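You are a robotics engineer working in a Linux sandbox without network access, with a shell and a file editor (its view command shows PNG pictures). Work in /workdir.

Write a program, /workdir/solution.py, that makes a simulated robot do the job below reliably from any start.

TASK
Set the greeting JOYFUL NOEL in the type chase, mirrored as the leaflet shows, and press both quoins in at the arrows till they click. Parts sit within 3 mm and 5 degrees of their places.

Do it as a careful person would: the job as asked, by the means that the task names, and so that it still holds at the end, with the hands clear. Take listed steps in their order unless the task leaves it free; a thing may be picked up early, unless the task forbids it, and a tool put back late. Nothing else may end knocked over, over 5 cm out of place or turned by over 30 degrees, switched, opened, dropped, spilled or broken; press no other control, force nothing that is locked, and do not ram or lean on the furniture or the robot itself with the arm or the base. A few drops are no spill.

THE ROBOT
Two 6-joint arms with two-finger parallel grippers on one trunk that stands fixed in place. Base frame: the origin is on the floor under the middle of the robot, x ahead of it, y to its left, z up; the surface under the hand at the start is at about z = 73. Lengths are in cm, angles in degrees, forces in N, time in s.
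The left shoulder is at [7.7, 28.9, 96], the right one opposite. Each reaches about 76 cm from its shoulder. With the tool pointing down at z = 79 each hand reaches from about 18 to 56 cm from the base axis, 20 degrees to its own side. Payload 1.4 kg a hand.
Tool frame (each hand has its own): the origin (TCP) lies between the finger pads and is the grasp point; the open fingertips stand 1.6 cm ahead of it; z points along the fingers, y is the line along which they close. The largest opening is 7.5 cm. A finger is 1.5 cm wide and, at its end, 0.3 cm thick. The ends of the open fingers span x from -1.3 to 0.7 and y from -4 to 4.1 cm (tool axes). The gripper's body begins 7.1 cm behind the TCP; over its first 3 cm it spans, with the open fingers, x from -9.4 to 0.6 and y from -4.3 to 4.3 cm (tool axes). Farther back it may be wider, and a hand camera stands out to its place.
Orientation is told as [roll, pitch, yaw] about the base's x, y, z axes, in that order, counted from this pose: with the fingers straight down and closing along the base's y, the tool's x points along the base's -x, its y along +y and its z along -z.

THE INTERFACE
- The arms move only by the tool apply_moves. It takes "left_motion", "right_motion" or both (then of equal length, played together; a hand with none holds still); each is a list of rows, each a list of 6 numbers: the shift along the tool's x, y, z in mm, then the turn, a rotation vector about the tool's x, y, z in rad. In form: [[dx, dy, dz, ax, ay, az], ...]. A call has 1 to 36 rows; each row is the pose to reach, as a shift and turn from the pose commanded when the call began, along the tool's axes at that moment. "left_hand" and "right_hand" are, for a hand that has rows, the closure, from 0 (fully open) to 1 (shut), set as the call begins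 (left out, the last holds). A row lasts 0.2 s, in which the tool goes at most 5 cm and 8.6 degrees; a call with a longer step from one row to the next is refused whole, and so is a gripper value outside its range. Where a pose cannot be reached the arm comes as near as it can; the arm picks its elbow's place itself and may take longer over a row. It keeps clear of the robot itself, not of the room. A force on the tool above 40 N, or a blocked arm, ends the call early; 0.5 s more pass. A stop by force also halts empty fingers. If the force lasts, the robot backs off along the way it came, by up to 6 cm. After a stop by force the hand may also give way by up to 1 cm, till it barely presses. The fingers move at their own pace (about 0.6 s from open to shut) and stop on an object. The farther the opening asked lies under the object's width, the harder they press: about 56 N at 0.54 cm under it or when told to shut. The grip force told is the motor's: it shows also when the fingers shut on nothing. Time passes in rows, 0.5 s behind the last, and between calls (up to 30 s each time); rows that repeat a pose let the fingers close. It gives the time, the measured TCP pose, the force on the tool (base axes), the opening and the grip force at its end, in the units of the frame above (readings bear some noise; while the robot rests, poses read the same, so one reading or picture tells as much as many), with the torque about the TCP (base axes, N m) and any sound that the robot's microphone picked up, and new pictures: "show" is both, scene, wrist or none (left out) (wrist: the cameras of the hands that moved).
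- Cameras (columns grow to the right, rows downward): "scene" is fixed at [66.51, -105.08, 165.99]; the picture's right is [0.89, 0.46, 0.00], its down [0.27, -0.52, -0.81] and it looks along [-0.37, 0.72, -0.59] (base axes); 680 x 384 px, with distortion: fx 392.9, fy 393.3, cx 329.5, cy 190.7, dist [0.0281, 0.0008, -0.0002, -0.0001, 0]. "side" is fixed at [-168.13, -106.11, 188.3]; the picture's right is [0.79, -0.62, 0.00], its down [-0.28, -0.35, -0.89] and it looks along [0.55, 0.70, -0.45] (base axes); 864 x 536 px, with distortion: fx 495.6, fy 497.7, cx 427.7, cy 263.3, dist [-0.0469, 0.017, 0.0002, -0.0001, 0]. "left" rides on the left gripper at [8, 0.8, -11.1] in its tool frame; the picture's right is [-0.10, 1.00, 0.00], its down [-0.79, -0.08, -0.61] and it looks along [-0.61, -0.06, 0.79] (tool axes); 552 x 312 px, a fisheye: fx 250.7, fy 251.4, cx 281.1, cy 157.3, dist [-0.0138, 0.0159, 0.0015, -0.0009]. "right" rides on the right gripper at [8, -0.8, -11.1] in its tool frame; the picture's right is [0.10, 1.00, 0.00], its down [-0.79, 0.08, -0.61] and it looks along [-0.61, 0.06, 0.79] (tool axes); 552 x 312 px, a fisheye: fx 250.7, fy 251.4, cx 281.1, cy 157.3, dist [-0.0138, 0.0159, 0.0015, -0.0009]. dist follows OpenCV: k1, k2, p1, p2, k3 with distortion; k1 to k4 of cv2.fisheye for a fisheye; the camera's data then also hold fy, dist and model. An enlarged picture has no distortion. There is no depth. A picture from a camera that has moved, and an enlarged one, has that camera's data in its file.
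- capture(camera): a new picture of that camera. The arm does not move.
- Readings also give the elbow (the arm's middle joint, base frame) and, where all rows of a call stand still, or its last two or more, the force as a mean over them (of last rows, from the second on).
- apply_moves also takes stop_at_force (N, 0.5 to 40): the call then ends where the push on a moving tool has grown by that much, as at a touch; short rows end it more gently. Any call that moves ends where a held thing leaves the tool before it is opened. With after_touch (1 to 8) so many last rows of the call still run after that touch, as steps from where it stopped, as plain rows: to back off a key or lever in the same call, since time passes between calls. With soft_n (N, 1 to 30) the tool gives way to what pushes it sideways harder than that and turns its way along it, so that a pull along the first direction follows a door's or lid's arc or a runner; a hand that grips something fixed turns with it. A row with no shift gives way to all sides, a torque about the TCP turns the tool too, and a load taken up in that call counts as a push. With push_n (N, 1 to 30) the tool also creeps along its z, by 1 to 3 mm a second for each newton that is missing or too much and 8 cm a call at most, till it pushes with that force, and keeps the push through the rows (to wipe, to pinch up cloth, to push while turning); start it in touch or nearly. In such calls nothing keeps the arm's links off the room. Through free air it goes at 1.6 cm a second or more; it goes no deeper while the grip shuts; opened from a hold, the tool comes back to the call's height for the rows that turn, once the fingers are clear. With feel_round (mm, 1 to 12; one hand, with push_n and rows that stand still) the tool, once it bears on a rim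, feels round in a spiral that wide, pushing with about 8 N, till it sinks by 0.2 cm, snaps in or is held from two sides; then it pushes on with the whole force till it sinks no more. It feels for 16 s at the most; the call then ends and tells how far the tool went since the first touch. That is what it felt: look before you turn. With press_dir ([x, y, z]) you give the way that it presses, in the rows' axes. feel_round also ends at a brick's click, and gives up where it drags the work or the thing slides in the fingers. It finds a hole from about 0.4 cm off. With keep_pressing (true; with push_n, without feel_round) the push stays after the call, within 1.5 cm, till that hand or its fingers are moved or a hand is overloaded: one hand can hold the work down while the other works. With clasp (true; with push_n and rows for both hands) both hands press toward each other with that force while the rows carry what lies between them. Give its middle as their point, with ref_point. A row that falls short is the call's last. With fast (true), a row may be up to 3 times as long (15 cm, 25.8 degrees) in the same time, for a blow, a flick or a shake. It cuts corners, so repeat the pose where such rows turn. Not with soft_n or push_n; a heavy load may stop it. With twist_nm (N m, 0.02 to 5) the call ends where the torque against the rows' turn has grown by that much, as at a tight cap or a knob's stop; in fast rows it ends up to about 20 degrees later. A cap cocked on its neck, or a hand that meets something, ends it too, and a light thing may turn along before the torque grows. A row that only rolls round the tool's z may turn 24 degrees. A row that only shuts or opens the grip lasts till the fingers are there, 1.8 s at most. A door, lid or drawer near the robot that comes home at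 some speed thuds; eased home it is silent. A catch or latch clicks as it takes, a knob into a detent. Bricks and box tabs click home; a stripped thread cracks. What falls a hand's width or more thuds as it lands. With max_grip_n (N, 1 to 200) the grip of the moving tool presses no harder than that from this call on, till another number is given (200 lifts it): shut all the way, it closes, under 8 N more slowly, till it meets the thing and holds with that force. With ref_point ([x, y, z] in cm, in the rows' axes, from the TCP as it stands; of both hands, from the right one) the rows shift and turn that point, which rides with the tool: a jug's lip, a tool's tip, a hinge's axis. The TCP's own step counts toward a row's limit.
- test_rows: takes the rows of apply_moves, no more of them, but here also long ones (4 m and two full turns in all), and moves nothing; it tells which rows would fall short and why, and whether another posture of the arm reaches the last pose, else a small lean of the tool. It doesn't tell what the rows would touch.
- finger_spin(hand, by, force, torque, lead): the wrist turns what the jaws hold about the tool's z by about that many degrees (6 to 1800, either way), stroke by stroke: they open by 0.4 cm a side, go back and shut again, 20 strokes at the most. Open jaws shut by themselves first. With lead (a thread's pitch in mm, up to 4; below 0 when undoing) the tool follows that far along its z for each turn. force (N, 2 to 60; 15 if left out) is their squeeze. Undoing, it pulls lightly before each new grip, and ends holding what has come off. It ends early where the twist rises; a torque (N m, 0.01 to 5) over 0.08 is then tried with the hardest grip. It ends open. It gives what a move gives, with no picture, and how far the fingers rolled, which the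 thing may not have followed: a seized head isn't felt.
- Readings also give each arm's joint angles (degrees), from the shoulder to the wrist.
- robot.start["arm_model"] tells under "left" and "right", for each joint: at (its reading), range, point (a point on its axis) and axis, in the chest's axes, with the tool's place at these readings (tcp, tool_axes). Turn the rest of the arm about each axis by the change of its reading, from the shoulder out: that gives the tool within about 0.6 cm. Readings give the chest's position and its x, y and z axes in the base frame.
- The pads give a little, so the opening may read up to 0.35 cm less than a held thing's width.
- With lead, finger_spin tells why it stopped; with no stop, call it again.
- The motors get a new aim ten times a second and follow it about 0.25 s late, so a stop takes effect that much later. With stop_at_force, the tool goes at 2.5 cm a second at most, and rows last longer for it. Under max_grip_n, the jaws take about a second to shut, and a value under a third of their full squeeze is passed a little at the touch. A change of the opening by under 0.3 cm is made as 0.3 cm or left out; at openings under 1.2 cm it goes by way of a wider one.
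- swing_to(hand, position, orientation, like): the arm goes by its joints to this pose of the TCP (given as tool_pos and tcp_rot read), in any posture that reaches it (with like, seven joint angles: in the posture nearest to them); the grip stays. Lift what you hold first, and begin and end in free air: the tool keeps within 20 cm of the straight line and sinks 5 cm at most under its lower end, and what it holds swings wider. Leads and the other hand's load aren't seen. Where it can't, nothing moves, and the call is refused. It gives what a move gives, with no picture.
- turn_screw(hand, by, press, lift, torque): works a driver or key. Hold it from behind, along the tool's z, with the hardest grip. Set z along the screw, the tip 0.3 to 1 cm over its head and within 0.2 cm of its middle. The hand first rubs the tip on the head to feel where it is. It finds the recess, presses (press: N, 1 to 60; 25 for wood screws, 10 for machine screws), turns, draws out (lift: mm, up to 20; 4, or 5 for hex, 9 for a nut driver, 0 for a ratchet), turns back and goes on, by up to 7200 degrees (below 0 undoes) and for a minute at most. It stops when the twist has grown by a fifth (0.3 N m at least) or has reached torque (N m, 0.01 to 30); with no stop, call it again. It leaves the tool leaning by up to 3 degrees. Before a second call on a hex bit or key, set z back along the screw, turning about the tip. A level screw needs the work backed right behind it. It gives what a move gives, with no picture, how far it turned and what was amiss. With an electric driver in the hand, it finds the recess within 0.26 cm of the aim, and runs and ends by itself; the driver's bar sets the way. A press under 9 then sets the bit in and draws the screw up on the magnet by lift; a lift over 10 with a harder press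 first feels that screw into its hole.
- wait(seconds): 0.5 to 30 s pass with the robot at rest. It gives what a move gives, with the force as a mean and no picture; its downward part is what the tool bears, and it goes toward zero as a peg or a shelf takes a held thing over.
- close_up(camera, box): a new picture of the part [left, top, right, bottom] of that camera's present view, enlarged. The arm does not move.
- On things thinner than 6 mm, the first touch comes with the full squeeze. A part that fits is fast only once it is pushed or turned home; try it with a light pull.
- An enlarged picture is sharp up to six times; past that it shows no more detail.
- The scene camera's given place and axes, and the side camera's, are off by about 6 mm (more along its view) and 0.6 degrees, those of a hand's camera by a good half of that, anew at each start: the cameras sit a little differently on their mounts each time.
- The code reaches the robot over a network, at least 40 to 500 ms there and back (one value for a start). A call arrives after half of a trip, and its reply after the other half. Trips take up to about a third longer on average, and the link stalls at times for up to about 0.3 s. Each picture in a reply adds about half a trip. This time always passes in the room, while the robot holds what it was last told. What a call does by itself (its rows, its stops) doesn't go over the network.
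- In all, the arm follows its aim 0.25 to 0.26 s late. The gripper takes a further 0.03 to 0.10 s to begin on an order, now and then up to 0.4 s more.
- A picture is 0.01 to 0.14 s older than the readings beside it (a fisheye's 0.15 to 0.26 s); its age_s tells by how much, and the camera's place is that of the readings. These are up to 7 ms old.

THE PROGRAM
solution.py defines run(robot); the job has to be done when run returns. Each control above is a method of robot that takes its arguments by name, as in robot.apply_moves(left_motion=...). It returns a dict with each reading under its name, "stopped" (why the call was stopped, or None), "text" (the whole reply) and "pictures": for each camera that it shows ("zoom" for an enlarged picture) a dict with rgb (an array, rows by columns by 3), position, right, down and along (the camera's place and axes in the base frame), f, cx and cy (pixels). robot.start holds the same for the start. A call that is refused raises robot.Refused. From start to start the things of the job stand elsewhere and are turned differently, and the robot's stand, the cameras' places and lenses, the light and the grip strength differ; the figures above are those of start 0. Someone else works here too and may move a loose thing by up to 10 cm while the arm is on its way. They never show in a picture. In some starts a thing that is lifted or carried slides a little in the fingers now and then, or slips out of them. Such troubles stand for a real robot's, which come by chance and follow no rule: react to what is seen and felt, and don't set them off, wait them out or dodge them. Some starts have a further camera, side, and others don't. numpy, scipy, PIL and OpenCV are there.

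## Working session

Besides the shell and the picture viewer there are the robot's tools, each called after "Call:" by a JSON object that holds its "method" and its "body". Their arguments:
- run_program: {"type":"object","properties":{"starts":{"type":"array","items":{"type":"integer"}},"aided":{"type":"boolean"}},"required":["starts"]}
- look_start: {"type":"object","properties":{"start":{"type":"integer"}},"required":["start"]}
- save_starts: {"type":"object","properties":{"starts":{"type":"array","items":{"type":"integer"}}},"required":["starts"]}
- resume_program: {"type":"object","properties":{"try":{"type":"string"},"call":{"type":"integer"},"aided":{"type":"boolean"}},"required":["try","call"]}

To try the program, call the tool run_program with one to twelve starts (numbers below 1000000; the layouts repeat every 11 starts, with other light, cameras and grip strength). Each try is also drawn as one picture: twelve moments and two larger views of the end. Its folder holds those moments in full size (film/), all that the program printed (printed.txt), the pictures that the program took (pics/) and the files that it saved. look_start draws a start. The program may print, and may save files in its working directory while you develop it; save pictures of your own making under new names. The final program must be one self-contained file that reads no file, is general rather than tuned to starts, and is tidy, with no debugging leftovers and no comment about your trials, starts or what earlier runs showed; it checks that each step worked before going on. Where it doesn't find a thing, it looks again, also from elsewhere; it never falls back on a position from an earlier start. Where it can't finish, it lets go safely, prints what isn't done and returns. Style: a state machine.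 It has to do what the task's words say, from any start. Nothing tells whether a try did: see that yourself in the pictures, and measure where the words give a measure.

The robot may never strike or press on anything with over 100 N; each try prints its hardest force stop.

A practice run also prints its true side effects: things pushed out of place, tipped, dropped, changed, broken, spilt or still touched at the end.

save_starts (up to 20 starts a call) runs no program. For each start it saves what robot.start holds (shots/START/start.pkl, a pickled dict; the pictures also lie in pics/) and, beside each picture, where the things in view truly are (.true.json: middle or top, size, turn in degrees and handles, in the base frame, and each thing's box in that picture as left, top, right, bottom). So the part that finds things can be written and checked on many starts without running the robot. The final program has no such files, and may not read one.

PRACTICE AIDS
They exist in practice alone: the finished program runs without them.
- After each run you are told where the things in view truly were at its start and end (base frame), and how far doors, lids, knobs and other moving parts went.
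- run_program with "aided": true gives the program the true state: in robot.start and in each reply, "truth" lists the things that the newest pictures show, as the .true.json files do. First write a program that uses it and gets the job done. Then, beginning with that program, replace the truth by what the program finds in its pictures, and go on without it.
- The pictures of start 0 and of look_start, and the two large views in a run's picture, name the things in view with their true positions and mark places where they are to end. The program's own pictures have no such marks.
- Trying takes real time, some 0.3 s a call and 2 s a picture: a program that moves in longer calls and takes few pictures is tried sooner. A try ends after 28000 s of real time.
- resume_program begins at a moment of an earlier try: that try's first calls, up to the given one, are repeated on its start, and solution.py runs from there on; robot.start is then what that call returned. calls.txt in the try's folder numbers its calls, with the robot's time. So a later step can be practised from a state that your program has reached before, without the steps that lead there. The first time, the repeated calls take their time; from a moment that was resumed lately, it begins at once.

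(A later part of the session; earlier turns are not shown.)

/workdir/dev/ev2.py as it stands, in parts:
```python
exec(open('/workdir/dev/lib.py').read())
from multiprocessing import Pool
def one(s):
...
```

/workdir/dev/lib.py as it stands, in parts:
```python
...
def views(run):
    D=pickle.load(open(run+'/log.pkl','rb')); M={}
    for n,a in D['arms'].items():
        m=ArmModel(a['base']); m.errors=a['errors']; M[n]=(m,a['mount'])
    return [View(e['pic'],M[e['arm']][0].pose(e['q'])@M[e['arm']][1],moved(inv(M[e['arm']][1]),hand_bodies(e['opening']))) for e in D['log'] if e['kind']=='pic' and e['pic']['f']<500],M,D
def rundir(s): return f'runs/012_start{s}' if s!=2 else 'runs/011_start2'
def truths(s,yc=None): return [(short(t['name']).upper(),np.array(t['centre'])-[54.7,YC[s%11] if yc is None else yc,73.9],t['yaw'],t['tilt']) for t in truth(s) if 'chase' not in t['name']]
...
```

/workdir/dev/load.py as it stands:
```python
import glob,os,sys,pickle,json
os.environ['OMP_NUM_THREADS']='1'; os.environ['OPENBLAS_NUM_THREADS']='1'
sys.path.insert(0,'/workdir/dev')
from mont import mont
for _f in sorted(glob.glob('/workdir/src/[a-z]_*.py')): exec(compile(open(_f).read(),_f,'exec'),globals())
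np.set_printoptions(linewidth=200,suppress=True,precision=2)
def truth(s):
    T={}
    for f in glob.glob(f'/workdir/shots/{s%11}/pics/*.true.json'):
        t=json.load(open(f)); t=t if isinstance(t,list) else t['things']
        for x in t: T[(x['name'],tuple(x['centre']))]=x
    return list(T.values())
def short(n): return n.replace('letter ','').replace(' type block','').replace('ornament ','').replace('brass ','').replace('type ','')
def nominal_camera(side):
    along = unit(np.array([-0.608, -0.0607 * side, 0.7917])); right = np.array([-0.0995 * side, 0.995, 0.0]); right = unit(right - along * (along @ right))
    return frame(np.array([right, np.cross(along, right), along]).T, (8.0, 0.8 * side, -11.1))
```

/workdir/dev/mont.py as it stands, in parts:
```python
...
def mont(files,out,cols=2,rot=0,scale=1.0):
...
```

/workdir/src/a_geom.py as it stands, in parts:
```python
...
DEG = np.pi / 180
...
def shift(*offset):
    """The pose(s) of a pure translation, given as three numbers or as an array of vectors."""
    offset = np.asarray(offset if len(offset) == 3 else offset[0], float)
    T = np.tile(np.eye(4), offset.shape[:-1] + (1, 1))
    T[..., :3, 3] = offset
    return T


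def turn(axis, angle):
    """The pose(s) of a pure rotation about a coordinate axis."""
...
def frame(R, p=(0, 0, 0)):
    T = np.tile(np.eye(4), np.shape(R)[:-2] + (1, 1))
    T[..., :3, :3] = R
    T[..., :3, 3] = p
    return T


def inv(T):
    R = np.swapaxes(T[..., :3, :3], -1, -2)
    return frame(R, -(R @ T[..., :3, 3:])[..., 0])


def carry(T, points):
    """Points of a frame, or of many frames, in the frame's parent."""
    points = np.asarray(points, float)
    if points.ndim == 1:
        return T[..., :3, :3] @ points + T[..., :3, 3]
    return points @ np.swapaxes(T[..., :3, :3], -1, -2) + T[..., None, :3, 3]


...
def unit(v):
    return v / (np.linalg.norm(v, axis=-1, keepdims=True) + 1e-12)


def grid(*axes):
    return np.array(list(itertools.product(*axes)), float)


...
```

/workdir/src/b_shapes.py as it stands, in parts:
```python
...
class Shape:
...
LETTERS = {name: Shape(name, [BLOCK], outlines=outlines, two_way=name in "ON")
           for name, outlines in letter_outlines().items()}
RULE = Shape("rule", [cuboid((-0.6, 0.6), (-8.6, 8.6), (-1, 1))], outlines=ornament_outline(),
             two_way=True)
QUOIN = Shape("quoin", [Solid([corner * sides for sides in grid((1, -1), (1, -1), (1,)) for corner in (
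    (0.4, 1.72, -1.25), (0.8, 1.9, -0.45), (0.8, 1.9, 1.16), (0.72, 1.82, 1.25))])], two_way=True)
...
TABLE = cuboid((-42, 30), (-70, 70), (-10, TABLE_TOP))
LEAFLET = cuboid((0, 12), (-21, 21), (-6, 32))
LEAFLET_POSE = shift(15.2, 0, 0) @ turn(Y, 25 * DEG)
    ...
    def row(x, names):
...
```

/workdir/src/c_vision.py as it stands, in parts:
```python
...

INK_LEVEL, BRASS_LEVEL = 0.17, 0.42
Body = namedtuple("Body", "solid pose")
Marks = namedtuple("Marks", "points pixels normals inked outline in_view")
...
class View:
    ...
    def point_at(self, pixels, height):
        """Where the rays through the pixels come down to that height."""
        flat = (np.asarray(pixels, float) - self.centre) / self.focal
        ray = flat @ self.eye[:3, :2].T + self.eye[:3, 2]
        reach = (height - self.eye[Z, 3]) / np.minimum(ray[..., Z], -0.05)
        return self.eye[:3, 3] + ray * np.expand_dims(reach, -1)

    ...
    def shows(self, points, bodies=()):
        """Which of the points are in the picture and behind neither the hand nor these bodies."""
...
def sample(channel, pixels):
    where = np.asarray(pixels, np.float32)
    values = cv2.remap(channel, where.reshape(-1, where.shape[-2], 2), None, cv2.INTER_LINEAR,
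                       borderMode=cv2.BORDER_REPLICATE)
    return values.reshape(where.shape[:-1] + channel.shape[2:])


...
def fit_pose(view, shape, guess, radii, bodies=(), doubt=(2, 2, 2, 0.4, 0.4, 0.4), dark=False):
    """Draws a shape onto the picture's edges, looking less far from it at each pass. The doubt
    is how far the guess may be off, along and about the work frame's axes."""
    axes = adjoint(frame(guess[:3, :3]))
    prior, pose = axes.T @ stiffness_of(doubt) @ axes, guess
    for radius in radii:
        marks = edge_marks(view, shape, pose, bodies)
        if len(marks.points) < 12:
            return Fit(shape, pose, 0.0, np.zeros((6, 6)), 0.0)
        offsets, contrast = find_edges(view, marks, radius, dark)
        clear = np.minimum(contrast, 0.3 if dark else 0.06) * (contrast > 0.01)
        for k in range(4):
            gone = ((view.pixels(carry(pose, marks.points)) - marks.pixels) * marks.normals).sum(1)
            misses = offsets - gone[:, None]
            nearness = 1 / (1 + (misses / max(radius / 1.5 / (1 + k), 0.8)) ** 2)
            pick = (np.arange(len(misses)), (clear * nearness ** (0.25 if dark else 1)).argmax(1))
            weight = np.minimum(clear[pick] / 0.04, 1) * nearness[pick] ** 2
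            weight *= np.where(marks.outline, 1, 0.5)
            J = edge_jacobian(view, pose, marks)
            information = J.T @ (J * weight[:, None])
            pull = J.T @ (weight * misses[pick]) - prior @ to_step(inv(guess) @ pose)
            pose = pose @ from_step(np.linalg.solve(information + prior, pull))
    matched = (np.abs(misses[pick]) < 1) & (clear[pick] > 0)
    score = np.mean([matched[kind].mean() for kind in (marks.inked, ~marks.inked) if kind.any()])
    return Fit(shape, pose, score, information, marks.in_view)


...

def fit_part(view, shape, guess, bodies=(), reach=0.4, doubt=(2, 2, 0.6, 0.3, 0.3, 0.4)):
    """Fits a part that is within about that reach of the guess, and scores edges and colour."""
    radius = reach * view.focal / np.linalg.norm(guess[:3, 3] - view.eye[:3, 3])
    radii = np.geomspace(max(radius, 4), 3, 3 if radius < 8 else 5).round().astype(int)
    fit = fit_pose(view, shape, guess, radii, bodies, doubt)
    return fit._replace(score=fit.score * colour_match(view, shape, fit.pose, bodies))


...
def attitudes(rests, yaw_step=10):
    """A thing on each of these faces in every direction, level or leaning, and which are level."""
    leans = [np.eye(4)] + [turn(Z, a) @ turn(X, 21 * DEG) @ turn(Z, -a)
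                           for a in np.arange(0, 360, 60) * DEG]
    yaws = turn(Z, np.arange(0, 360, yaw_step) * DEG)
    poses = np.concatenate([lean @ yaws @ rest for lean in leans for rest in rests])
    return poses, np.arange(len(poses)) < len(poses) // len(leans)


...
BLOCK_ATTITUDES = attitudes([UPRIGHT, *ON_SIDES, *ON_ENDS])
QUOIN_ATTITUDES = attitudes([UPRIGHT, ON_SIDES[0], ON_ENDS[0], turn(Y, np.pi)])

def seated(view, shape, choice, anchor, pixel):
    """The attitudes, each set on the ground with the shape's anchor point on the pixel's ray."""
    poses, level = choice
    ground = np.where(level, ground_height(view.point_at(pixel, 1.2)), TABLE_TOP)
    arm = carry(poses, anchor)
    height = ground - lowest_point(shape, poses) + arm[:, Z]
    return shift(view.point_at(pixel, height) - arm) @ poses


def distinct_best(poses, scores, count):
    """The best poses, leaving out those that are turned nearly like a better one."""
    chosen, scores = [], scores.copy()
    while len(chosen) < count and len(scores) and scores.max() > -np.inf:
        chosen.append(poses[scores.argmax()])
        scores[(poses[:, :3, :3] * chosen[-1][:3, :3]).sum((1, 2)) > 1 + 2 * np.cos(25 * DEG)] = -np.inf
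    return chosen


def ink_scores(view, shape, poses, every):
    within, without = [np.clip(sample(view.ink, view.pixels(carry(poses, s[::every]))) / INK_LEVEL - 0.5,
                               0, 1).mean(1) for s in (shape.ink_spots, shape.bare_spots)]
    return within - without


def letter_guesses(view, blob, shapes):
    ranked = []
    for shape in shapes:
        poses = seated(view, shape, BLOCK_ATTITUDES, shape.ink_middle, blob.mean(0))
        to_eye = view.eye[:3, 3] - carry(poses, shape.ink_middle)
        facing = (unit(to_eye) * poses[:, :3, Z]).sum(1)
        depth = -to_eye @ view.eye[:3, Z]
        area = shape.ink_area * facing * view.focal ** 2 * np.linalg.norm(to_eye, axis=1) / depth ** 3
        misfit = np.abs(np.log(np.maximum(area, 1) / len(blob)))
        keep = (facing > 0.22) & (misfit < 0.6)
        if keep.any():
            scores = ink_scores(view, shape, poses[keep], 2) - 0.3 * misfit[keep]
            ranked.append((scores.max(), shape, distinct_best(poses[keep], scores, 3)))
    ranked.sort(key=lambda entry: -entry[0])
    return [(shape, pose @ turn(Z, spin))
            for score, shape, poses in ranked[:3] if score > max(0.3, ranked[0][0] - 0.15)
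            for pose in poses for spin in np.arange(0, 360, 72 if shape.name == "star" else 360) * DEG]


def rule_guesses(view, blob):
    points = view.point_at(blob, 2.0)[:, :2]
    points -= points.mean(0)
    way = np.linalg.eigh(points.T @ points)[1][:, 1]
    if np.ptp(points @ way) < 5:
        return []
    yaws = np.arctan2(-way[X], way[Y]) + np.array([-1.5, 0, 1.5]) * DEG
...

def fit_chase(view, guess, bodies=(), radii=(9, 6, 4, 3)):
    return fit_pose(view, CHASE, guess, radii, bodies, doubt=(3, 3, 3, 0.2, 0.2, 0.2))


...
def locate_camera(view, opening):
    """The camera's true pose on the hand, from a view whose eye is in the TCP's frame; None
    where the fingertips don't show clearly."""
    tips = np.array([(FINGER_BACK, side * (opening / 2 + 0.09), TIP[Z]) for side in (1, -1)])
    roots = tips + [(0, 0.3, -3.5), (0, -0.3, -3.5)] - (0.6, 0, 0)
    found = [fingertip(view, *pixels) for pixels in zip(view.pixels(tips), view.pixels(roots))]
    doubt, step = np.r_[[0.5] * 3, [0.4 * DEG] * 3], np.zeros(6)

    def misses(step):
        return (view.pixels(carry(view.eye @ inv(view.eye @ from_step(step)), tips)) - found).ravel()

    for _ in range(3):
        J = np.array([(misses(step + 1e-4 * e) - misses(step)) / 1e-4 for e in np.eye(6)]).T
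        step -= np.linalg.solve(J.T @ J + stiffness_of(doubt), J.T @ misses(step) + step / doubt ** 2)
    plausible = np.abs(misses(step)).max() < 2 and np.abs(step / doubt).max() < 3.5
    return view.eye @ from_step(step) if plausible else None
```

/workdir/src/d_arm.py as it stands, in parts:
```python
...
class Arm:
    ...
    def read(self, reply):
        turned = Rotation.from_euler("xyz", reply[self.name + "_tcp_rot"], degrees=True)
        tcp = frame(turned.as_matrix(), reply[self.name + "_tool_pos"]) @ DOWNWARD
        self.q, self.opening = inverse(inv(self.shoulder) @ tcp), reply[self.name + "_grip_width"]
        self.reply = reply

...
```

View /workdir/dev/m.png

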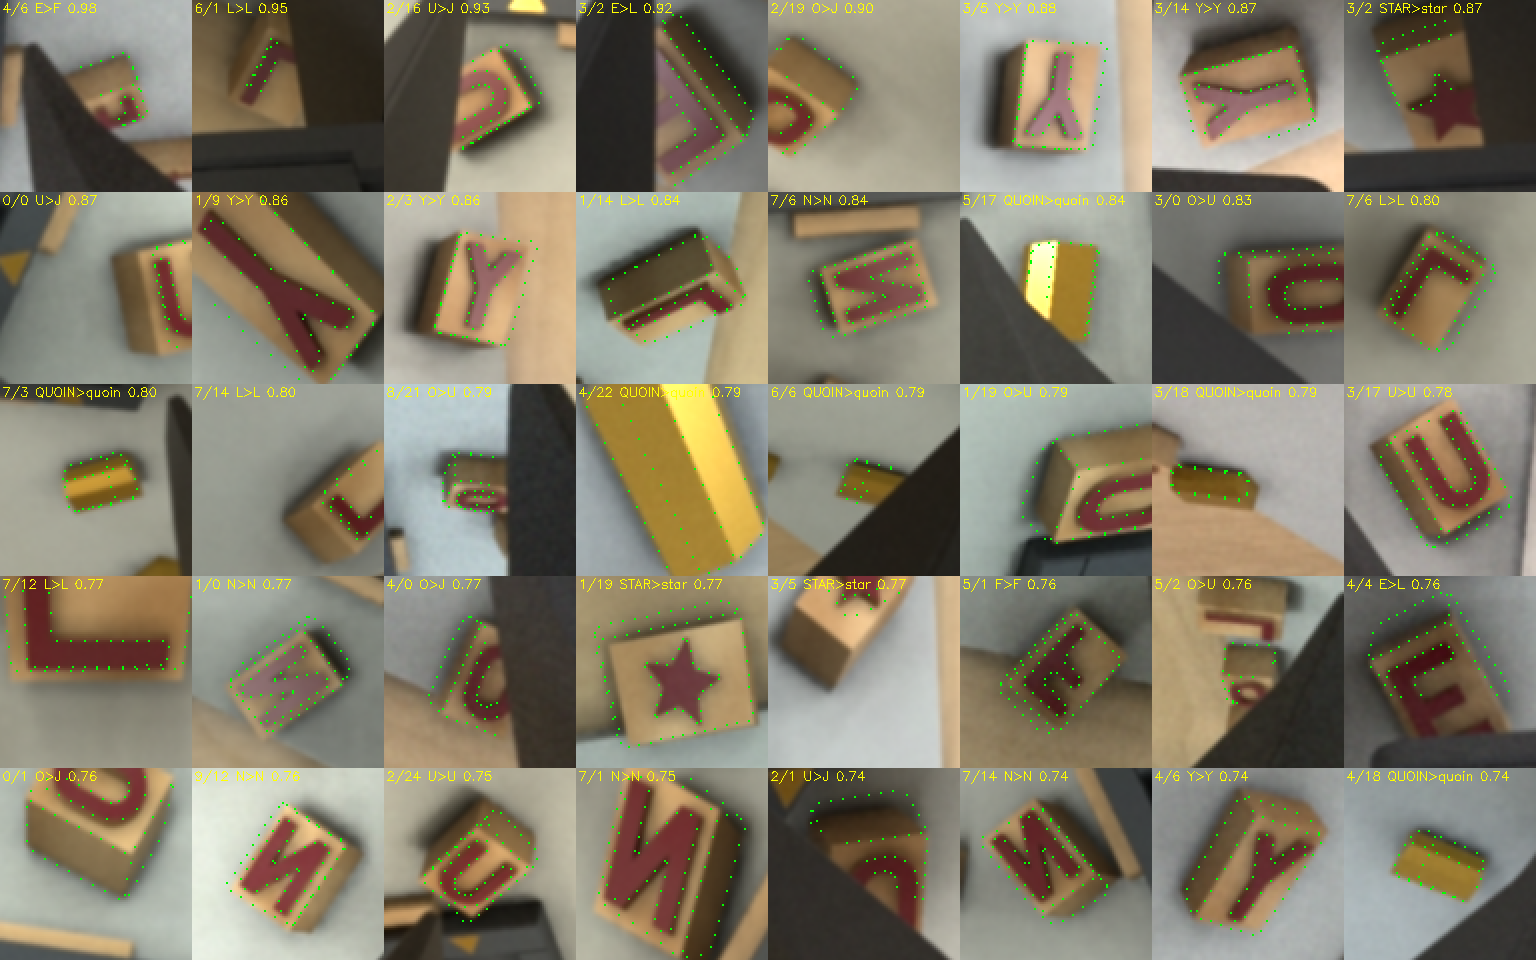

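```bash
cd /workdir; python - <<'E'
p='/workdir/src/c_vision.py'; s=open(p).read()
s=s.replace("opening / 2 + 0.09","opening / 2 + 0.18")
s=s.replace("score = np.mean([matched[kind].mean() for kind in (marks.inked, ~marks.inked) if kind.any()])","score = np.prod([matched[kind].mean() for kind in (marks.inked, ~marks.inked) if kind.any()])")
a=s.index("def distinct_best"); b=s.index("def fit_chase")
s=s[:a]+'''def distinct_best(poses, scores, count):
    """The best poses, leaving out those that are turned nearly like a better one."""
    chosen, scores = [], scores.copy()
    while len(chosen) < count and scores.max(initial=-np.inf) > -np.inf:
        chosen.append(poses[scores.argmax()])
        alike = (poses[:, :3, :3] * chosen[-1][:3, :3]).sum((1, 2)) > 1 + 2 * np.cos(25 * DEG)
        scores[alike] = -np.inf
    return chosen


def lean_of(pose):
    """How far a thing is from lying level on one of its faces."""
    return np.arccos(np.clip(np.abs(pose[..., Z, :3]).max(-1), 0, 1))


def shortlist(poses, scores, count):
    """The best level and the best leaning poses among those that score nearly best."""
    level, near = lean_of(poses) < DEG, scores > scores.max(initial=-np.inf) - 0.3
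    return [pose for kind in (level & near, ~level & near)
            for pose in distinct_best(poses[kind], scores[kind], count)]


def ink_scores(view, shape, poses, every):
    within, without = [sample(view.ink, view.pixels(carry(poses, spots[::every]))) / INK_LEVEL - 0.5
                       for spots in (shape.ink_spots, shape.bare_spots)]
    return within.clip(0, 1).mean(1) - without.clip(0, 1).mean(1)


def letter_guesses(view, blob):
    ranked = []
    for shape in LETTERS.values():
        poses = seated(view, shape, BLOCK_ATTITUDES, shape.ink_middle, blob.mean(0))
        to_eye = view.eye[:3, 3] - carry(poses, shape.ink_middle)
        facing = (to_eye * poses[:, :3, Z]).sum(1)
        area = shape.ink_area * facing * view.focal ** 2 / (-to_eye @ view.eye[:3, Z]) ** 3
        misfit = np.abs(np.log(np.maximum(area, 1) / len(blob)))
        keep = (facing > 0.22 * np.linalg.norm(to_eye, axis=1)) & (misfit < 0.6)
        if keep.any():
            scores = ink_scores(view, shape, poses[keep], 2) - 0.3 * misfit[keep]
            ranked.append((scores.max(), shape, shortlist(poses[keep], scores, 2)))
    ranked.sort(key=lambda entry: -entry[0])
    return [(shape, pose @ turn(Z, spin))
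            for score, shape, poses in ranked[:3] if score > max(0.3, ranked[0][0] - 0.15)
            for pose in poses for spin in np.arange(0, 360, 72 if shape.name == "star" else 360) * DEG]


def rule_guesses(view, blob):
    points = view.point_at(blob, 2.0)[:, :2]
    points -= points.mean(0)
    way = np.linalg.eigh(points.T @ points)[1][:, 1]
    if np.ptp(points @ way) < 6:
        return []
    yaws = np.arctan2(-way[X], way[Y]) + np.array([-1.5, 0, 1.5]) * DEG
    yaw, slope, roll = grid(yaws, np.array([0, -5, 5]) * DEG, np.array([0, -25, 25, -90, 90]) * DEG).T
    choice = turn(Z, yaw) @ turn(X, slope) @ turn(Y, roll)
    poses = np.concatenate([seated(view, RULE, choice, RULE.ink_middle + (0, y, 0), blob.mean(0))
                            for y in np.arange(-6, 6.1, 0.25)])
    poses = poses[(unit(view.eye[:3, 3] - poses[:, :3, 3]) * poses[:, :3, Z]).sum(1) > 0.22]
    return [(RULE, pose) for pose in shortlist(poses, ink_scores(view, RULE, poses, 1), 2)
            ] if len(poses) else []


def quoin_guesses(view, blob):
    """Poses in which the quoin's outline would reach as far to every side as the patch does."""
    angles = np.arange(0, 360, 15) * DEG
    ways = np.array([np.cos(angles), np.sin(angles)])
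    poses = seated(view, QUOIN, QUOIN_ATTITUDES, np.zeros(3), blob.mean(0))
    misfit = (view.pixels(carry(poses, QUOIN.corners)) @ ways).max(1) - (blob @ ways).max(0)
    offset = misfit @ ways.T * 2 / len(angles)
    scores = -6 * np.abs(misfit - offset @ ways).mean(1) / np.sqrt(len(blob))
    middles = view.point_at(view.pixels(poses[:, :3, 3]) - offset, poses[:, Z, 3])
    poses = frame(poses[:, :3, :3], middles)
    return [(QUOIN, pose) for pose in shortlist(poses, scores, 7) if scores.max() > -0.6]


def blobs(view, mask, least):
    """Each patch of the mask on the bench that has at least that many square cm: where it lies,
    its pixels, and whether all of it shows."""
    count, labels, stats, middles = cv2.connectedComponentsWithStats(np.uint8(mask))
    for label in np.flatnonzero(stats[1:, cv2.CC_STAT_AREA] > 60) + 1:
        point = view.point_at(middles[label], 2.0)
        scale = view.focal / np.linalg.norm(point - view.eye[:3, 3])
        on_bench = (np.abs(point - TABLE.middle) < TABLE.half)[:2].all()
        if on_bench and scale > 8 and least < stats[label, cv2.CC_STAT_AREA] / scale ** 2 < 60:
            pixels = np.argwhere(labels == label)[:, ::-1].astype(float)
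            rim = cv2.convexHull(np.float32(pixels))[:, 0]
            rim = view.point_at(rim + 3 * unit(rim - middles[label]), 2.0)
            if view.shows(point[None], [Body(LEAFLET, LEAFLET_POSE)])[0]:
                yield point, pixels, view.shows(rim).all()


def best_fit(view, guesses, bodies=()):
    """Of the guesses' fits the best, where a level one is believed sooner than a leaning one."""
    fits = [fit_part(view, shape, pose, bodies, doubt=LEVEL_DOUBT if lean_of(pose) < DEG else LOOSE_DOUBT)
            for shape, pose in guesses]
    best = max(fits, key=lambda fit: fit.score * (1 if lean_of(fit.pose) < 6 * DEG else 0.93))
    return max(best, fit_part(view, best.shape, best.pose, bodies, 0.25), key=lambda fit: fit.score)


def find_parts(view, wanted=lambda point: True):
    """The best fit for every patch of ink or brass that lies at a wanted place."""
    choices = [rule_guesses(view, blob) or whole and letter_guesses(view, blob)
               for point, blob, whole in blobs(view, view.ink > INK_LEVEL, 0.5) if wanted(point)]
    choices += [whole and quoin_guesses(view, blob)
                for point, blob, whole in blobs(view, view.brass > BRASS_LEVEL, 2.5) if wanted(point)]
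    fits = [best_fit(view, guesses) for guesses in choices if guesses]
    return [fit for fit in fits if fit.score > GOOD_FIT]


'''+s[b:]
s=s.replace("INK_LEVEL, BRASS_LEVEL = 0.17, 0.42\n","INK_LEVEL, BRASS_LEVEL, GOOD_FIT = 0.17, 0.42, 0.45\nLEVEL_DOUBT, LOOSE_DOUBT = (2, 2, 0.1, 0.01, 0.01, 0.3), (2, 2, 0.3, 0.2, 0.2, 0.3)\n")
s=s.replace("reach=0.4, doubt=(2, 2, 0.6, 0.3, 0.3, 0.4))","reach=0.4, doubt=LOOSE_DOUBT)")
s=s.replace('''    """A thing on each of these faces in every direction, level or leaning, and which are level."""''','''    """A thing on each of these faces in every direction, level or leaning."""''')
s=s.replace('''    poses = np.concatenate([lean @ yaws @ rest for lean in leans for rest in rests])
    return poses, np.arange(len(poses)) < len(poses) // len(leans)
''','''    return np.concatenate([lean @ yaws @ rest for lean in leans for rest in rests])
''')
s=s.replace("def seated(view, shape, choice, anchor, pixel):","def seated(view, shape, poses, anchor, pixel):").replace("    poses, level = choice\n    ground = np.where(level,","    ground = np.where(lean_of(poses) < DEG,")
open(p,'w').write(s)
E
rm -f dev/m.png; time python dev/ev2.py
```

```text
0 ok 15 min 0.57 err [0.14 0.23 0.19] missing [] false []
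1 ok 15 min 0.60 err [0.24 0.27 0.22] missing [] false []
2 ok 15 min 0.40 err [0.15 0.28 0.27] missing [] false []
3 ok 15 min 0.42 err [0.58 0.75 0.45] missing [] false []
4 ok 15 min 0.55 err [0.55 0.53 0.19] missing [] false []
5 ok 15 min 0.63 err [0.42 0.33 0.48] missing [] false []
6 ok 13 min 0.61 err [0.2  0.18 0.31] missing [('F', 90), ('E', 90)] false []
7 ok 14 min 0.45 err [0.88 0.27 0.47] missing [('Y', 90)] false []
8 ok 15 min 0.50 err [0.5  0.32 0.31] missing [] false []
9 ok 15 min 0.44 err [0.42 0.25 0.52] missing [] false []
10 ok 14 min 0.69 err [0.17 0.27 0.21] missing [('L', 24)] false []
ink True 740 ('score', array([0.68, 0.85, 0.95])) ('ink', array([0.93, 1.  , 1.  ])) ('body', array([0.74, 0.87, 0.96])) ('col', array([0.94, 1.  , 1.  ])) ('face', array([0.52, 0.76, 0.92]))
ink False 10 ('score', array([0.49, 0.57, 0.7 ])) ('ink', array([0.74, 0.85, 0.96])) ('body', array([0.6 , 0.71, 0.94])) ('col', array([0.84, 0.97, 1.  ])) ('face', array([0.6 , 0.94, 1.  ]))
quoin True 106 ('score', array([0.58, 0.75, 0.92])) ('ink', array([1., 1., 1.])) ('body', array([0.65, 0.79, 0.93])) ('col', array([0.79, 0.97, 1.  ])) ('face', array([-0.79, -0.3 ,  0.64]))
quoin False 10 ('score', array([0.53, 0.59, 0.72])) ('ink', array([1., 1., 1.])) ('body', array([0.59, 0.67, 0.79])) ('col', array([0.8 , 0.94, 1.  ])) ('face', array([-0.84,  0.72,  1.  ]))
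real	0m39.773s
user	1m17.346s
sys	0m0.873s
```

View /workdir/dev/m.png

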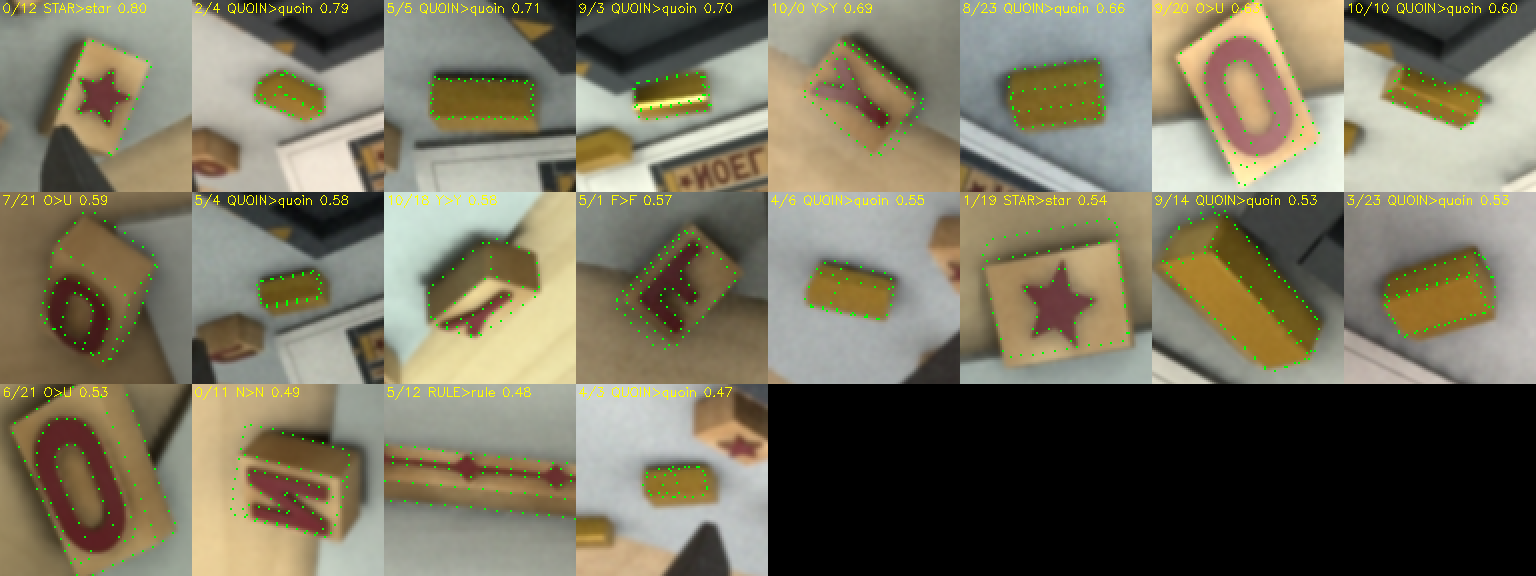

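```bash
cd /workdir; cat > dev/t6.py <<'E'
exec(open('/workdir/dev/lib.py').read())
ims=[]
for s,n,tl in ((6,'F',90),(6,'E',90),(7,'Y',90),(10,'L',24),(2,'L',90)):
    V,M,D=views(rundir(s)); t=[t for t in truths(s) if t[0]==n and t[3]==tl][0]; row=[]
    for i,v in enumerate(V):
        if v.shows(t[1][None])[0]:
            c=v.pixels(t[1]).astype(int).clip(48,503); im=cv2.resize(np.clip(v.colour*1.6,0,255).astype(np.uint8)[c[1]-48:c[1]+48,c[0]-48:c[0]+48],None,fx=2,fy=2)
            d=unit(t[1]-v.eye[:3,3]); cv2.putText(im,'%d/%d b%.0f s%.0f'%(s,i,np.degrees(np.arctan2(d[1],d[0])),np.degrees(np.arccos(-d[2]))),(2,12),0,.45,(255,255,0),1); row.append(im)
    ims+=(row+[np.zeros((192,192,3),np.uint8)]*8)[:8]
mont(ims,'dev/m.png',8)
E
rm dev/m.png; python dev/t6.py
```

```text
(no output)
```

View /workdir/dev/m.png

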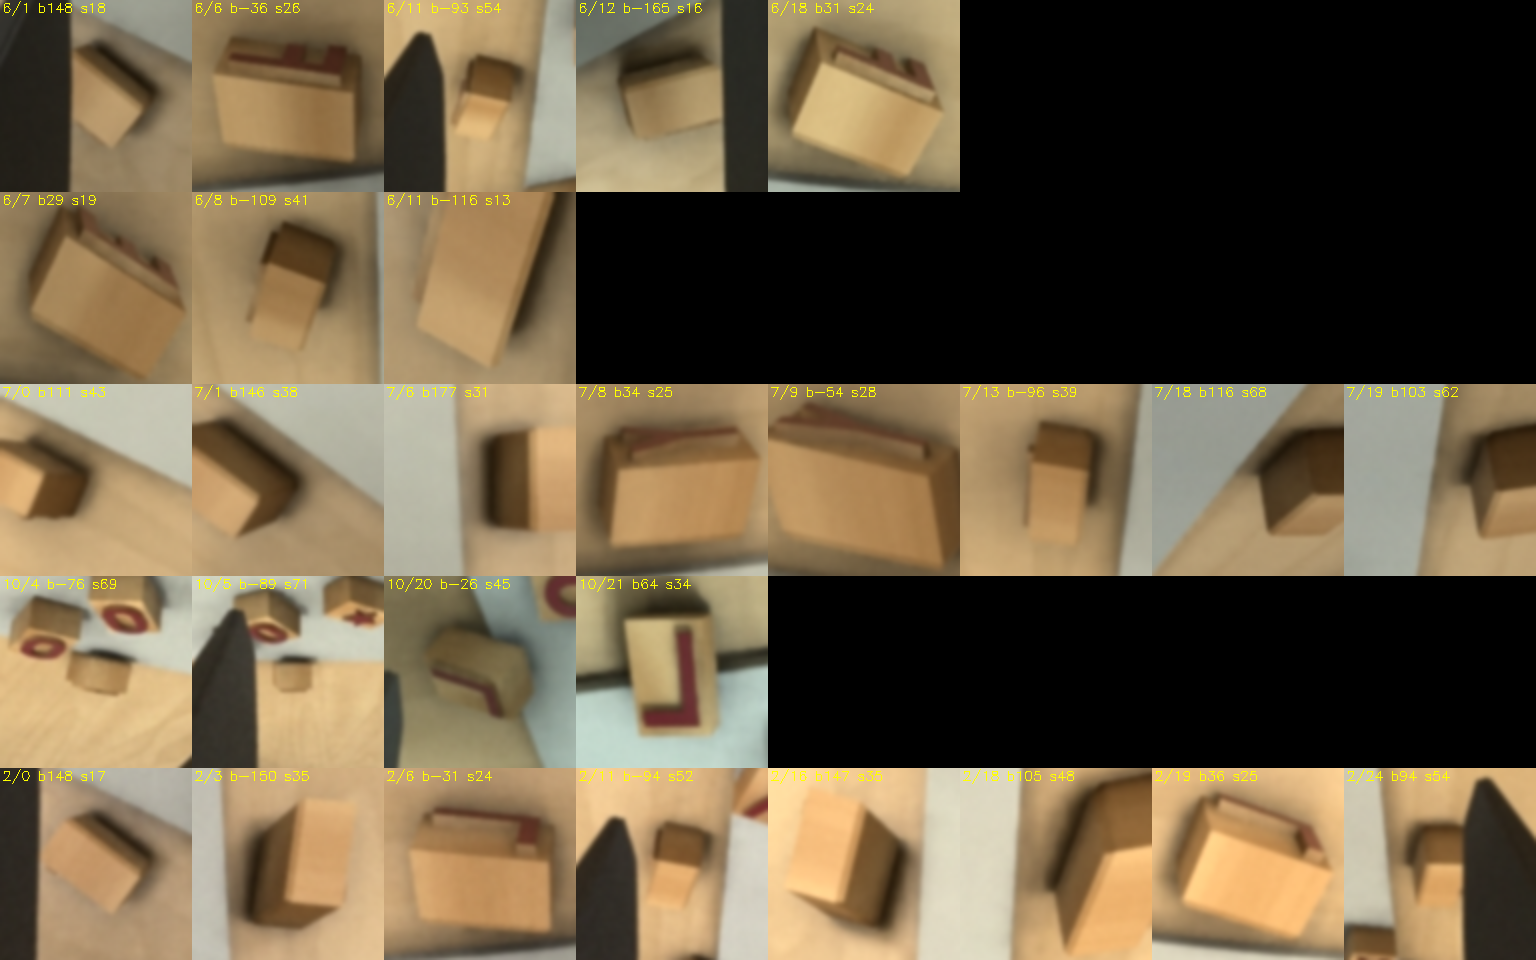

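```bash
cd /workdir; python - <<'E'
p='/workdir/src/c_vision.py'; s=open(p).read()
a=s.index("def best_fit"); b=s.index("def find_parts")
s=s[:a]+'''def credit(fit):
    """A fit's score, where a level part is believed sooner than a leaning one."""
    return fit.score * (1 if lean_of(fit.pose) < 6 * DEG else 0.93)


def best_fit(view, guesses, bodies=()):
    """The best of the guesses' fits; a middling one is tried again tilted to every side."""
    fits = [fit_part(view, shape, pose, bodies, doubt=LEVEL_DOUBT if lean_of(pose) < DEG else LOOSE_DOUBT)
            for shape, pose in guesses]
    leaders = {fit.shape: fit for fit in sorted(fits, key=credit)}
    for fit in leaders.values():
        fits.append(fit_part(view, fit.shape, fit.pose, bodies, 0.25))
    if 0.12 < max(fit.score for fit in fits) < 0.8:
        for fit in leaders.values():
            pivot = shift(fit.shape.ink_middle if fit.shape.printed else np.zeros(3))
            tilts = [turn(axis, angle * DEG) for axis in (X, Y) for angle in (-24, -12, 12, 24)]
            fits += [fit_part(view, fit.shape, fit.pose @ pivot @ tilt @ inv(pivot), bodies, 0.3)
                     for tilt in tilts[4 * (fit.shape is RULE):]]
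    return max(fits, key=credit)


'''+s[b:]
open(p,'w').write(s)
E
rm -f dev/m.png; time python dev/ev2.py; python - <<'E'
exec(open('/workdir/dev/lib.py').read())
V,M,D=views(rundir(10)); v=V[21]; t=[t for t in truths(10) if t[0]=='L' and t[3]==24][0]
for p,b,w in blobs(v,v.ink>INK_LEVEL,.5):
    if np.linalg.norm(p-t[1])<3: print(p,len(b),w,[(s.name,round(fit_part(v,s,g).score,2)) for s,g in letter_guesses(v,b)])
E
```

```text
0 ok 15 min 0.57 err [0.14 0.23 0.19] missing [] false []
1 ok 15 min 0.65 err [0.17 0.27 0.23] missing [] false []
2 ok 15 min 0.40 err [0.15 0.28 0.27] missing [] false []
3 ok 15 min 0.42 err [0.58 0.75 0.45] missing [] false []
4 ok 15 min 0.55 err [0.55 0.54 0.29] missing [] false []
5 ok 15 min 0.63 err [0.42 0.33 0.48] missing [] false [('quoin', 0.52)]
6 ok 13 min 0.61 err [0.2  0.18 0.31] missing [('F', 90), ('E', 90)] false []
7 ok 14 min 0.45 err [1.2  0.27 0.47] missing [('Y', 90)] false []
8 ok 15 min 0.53 err [0.5  0.32 0.2 ] missing [] false []
9 ok 15 min 0.47 err [0.42 0.25 0.52] missing [] false []
10 ok 15 min 0.40 err [0.43 0.27 0.21] missing [] false []
ink True 753 ('score', array([0.71, 0.85, 0.95])) ('ink', array([0.93, 1.  , 1.  ])) ('body', array([0.75, 0.87, 0.96])) ('col', array([0.95, 1.  , 1.  ])) ('face', array([0.52, 0.76, 0.93]))
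ink False 6 ('score', array([0.46, 0.54, 0.71])) ('ink', array([0.74, 0.87, 0.96])) ('body', array([0.57, 0.74, 0.89])) ('col', array([0.74, 0.94, 1.  ])) ('face', array([0.6 , 0.64, 0.94]))
quoin True 110 ('score', array([0.58, 0.76, 0.92])) ('ink', array([1., 1., 1.])) ('body', array([0.67, 0.79, 0.93])) ('col', array([0.79, 0.97, 1.  ])) ('face', array([-0.76, -0.28,  0.67]))
quoin False 10 ('score', array([0.53, 0.6 , 0.72])) ('ink', array([1., 1., 1.])) ('body', array([0.47, 0.7 , 0.76])) ('col', array([0.76, 0.89, 1.  ])) ('face', array([-0.73,  0.57,  0.95]))
[ -5.25 -32.68   2.  ] 491 True [('L', np.float64(0.1)), ('L', np.float64(0.29)), ('L', np.float64(0.12))]
real	0m56.858s
user	1m48.363s
sys	0m0.869s
```

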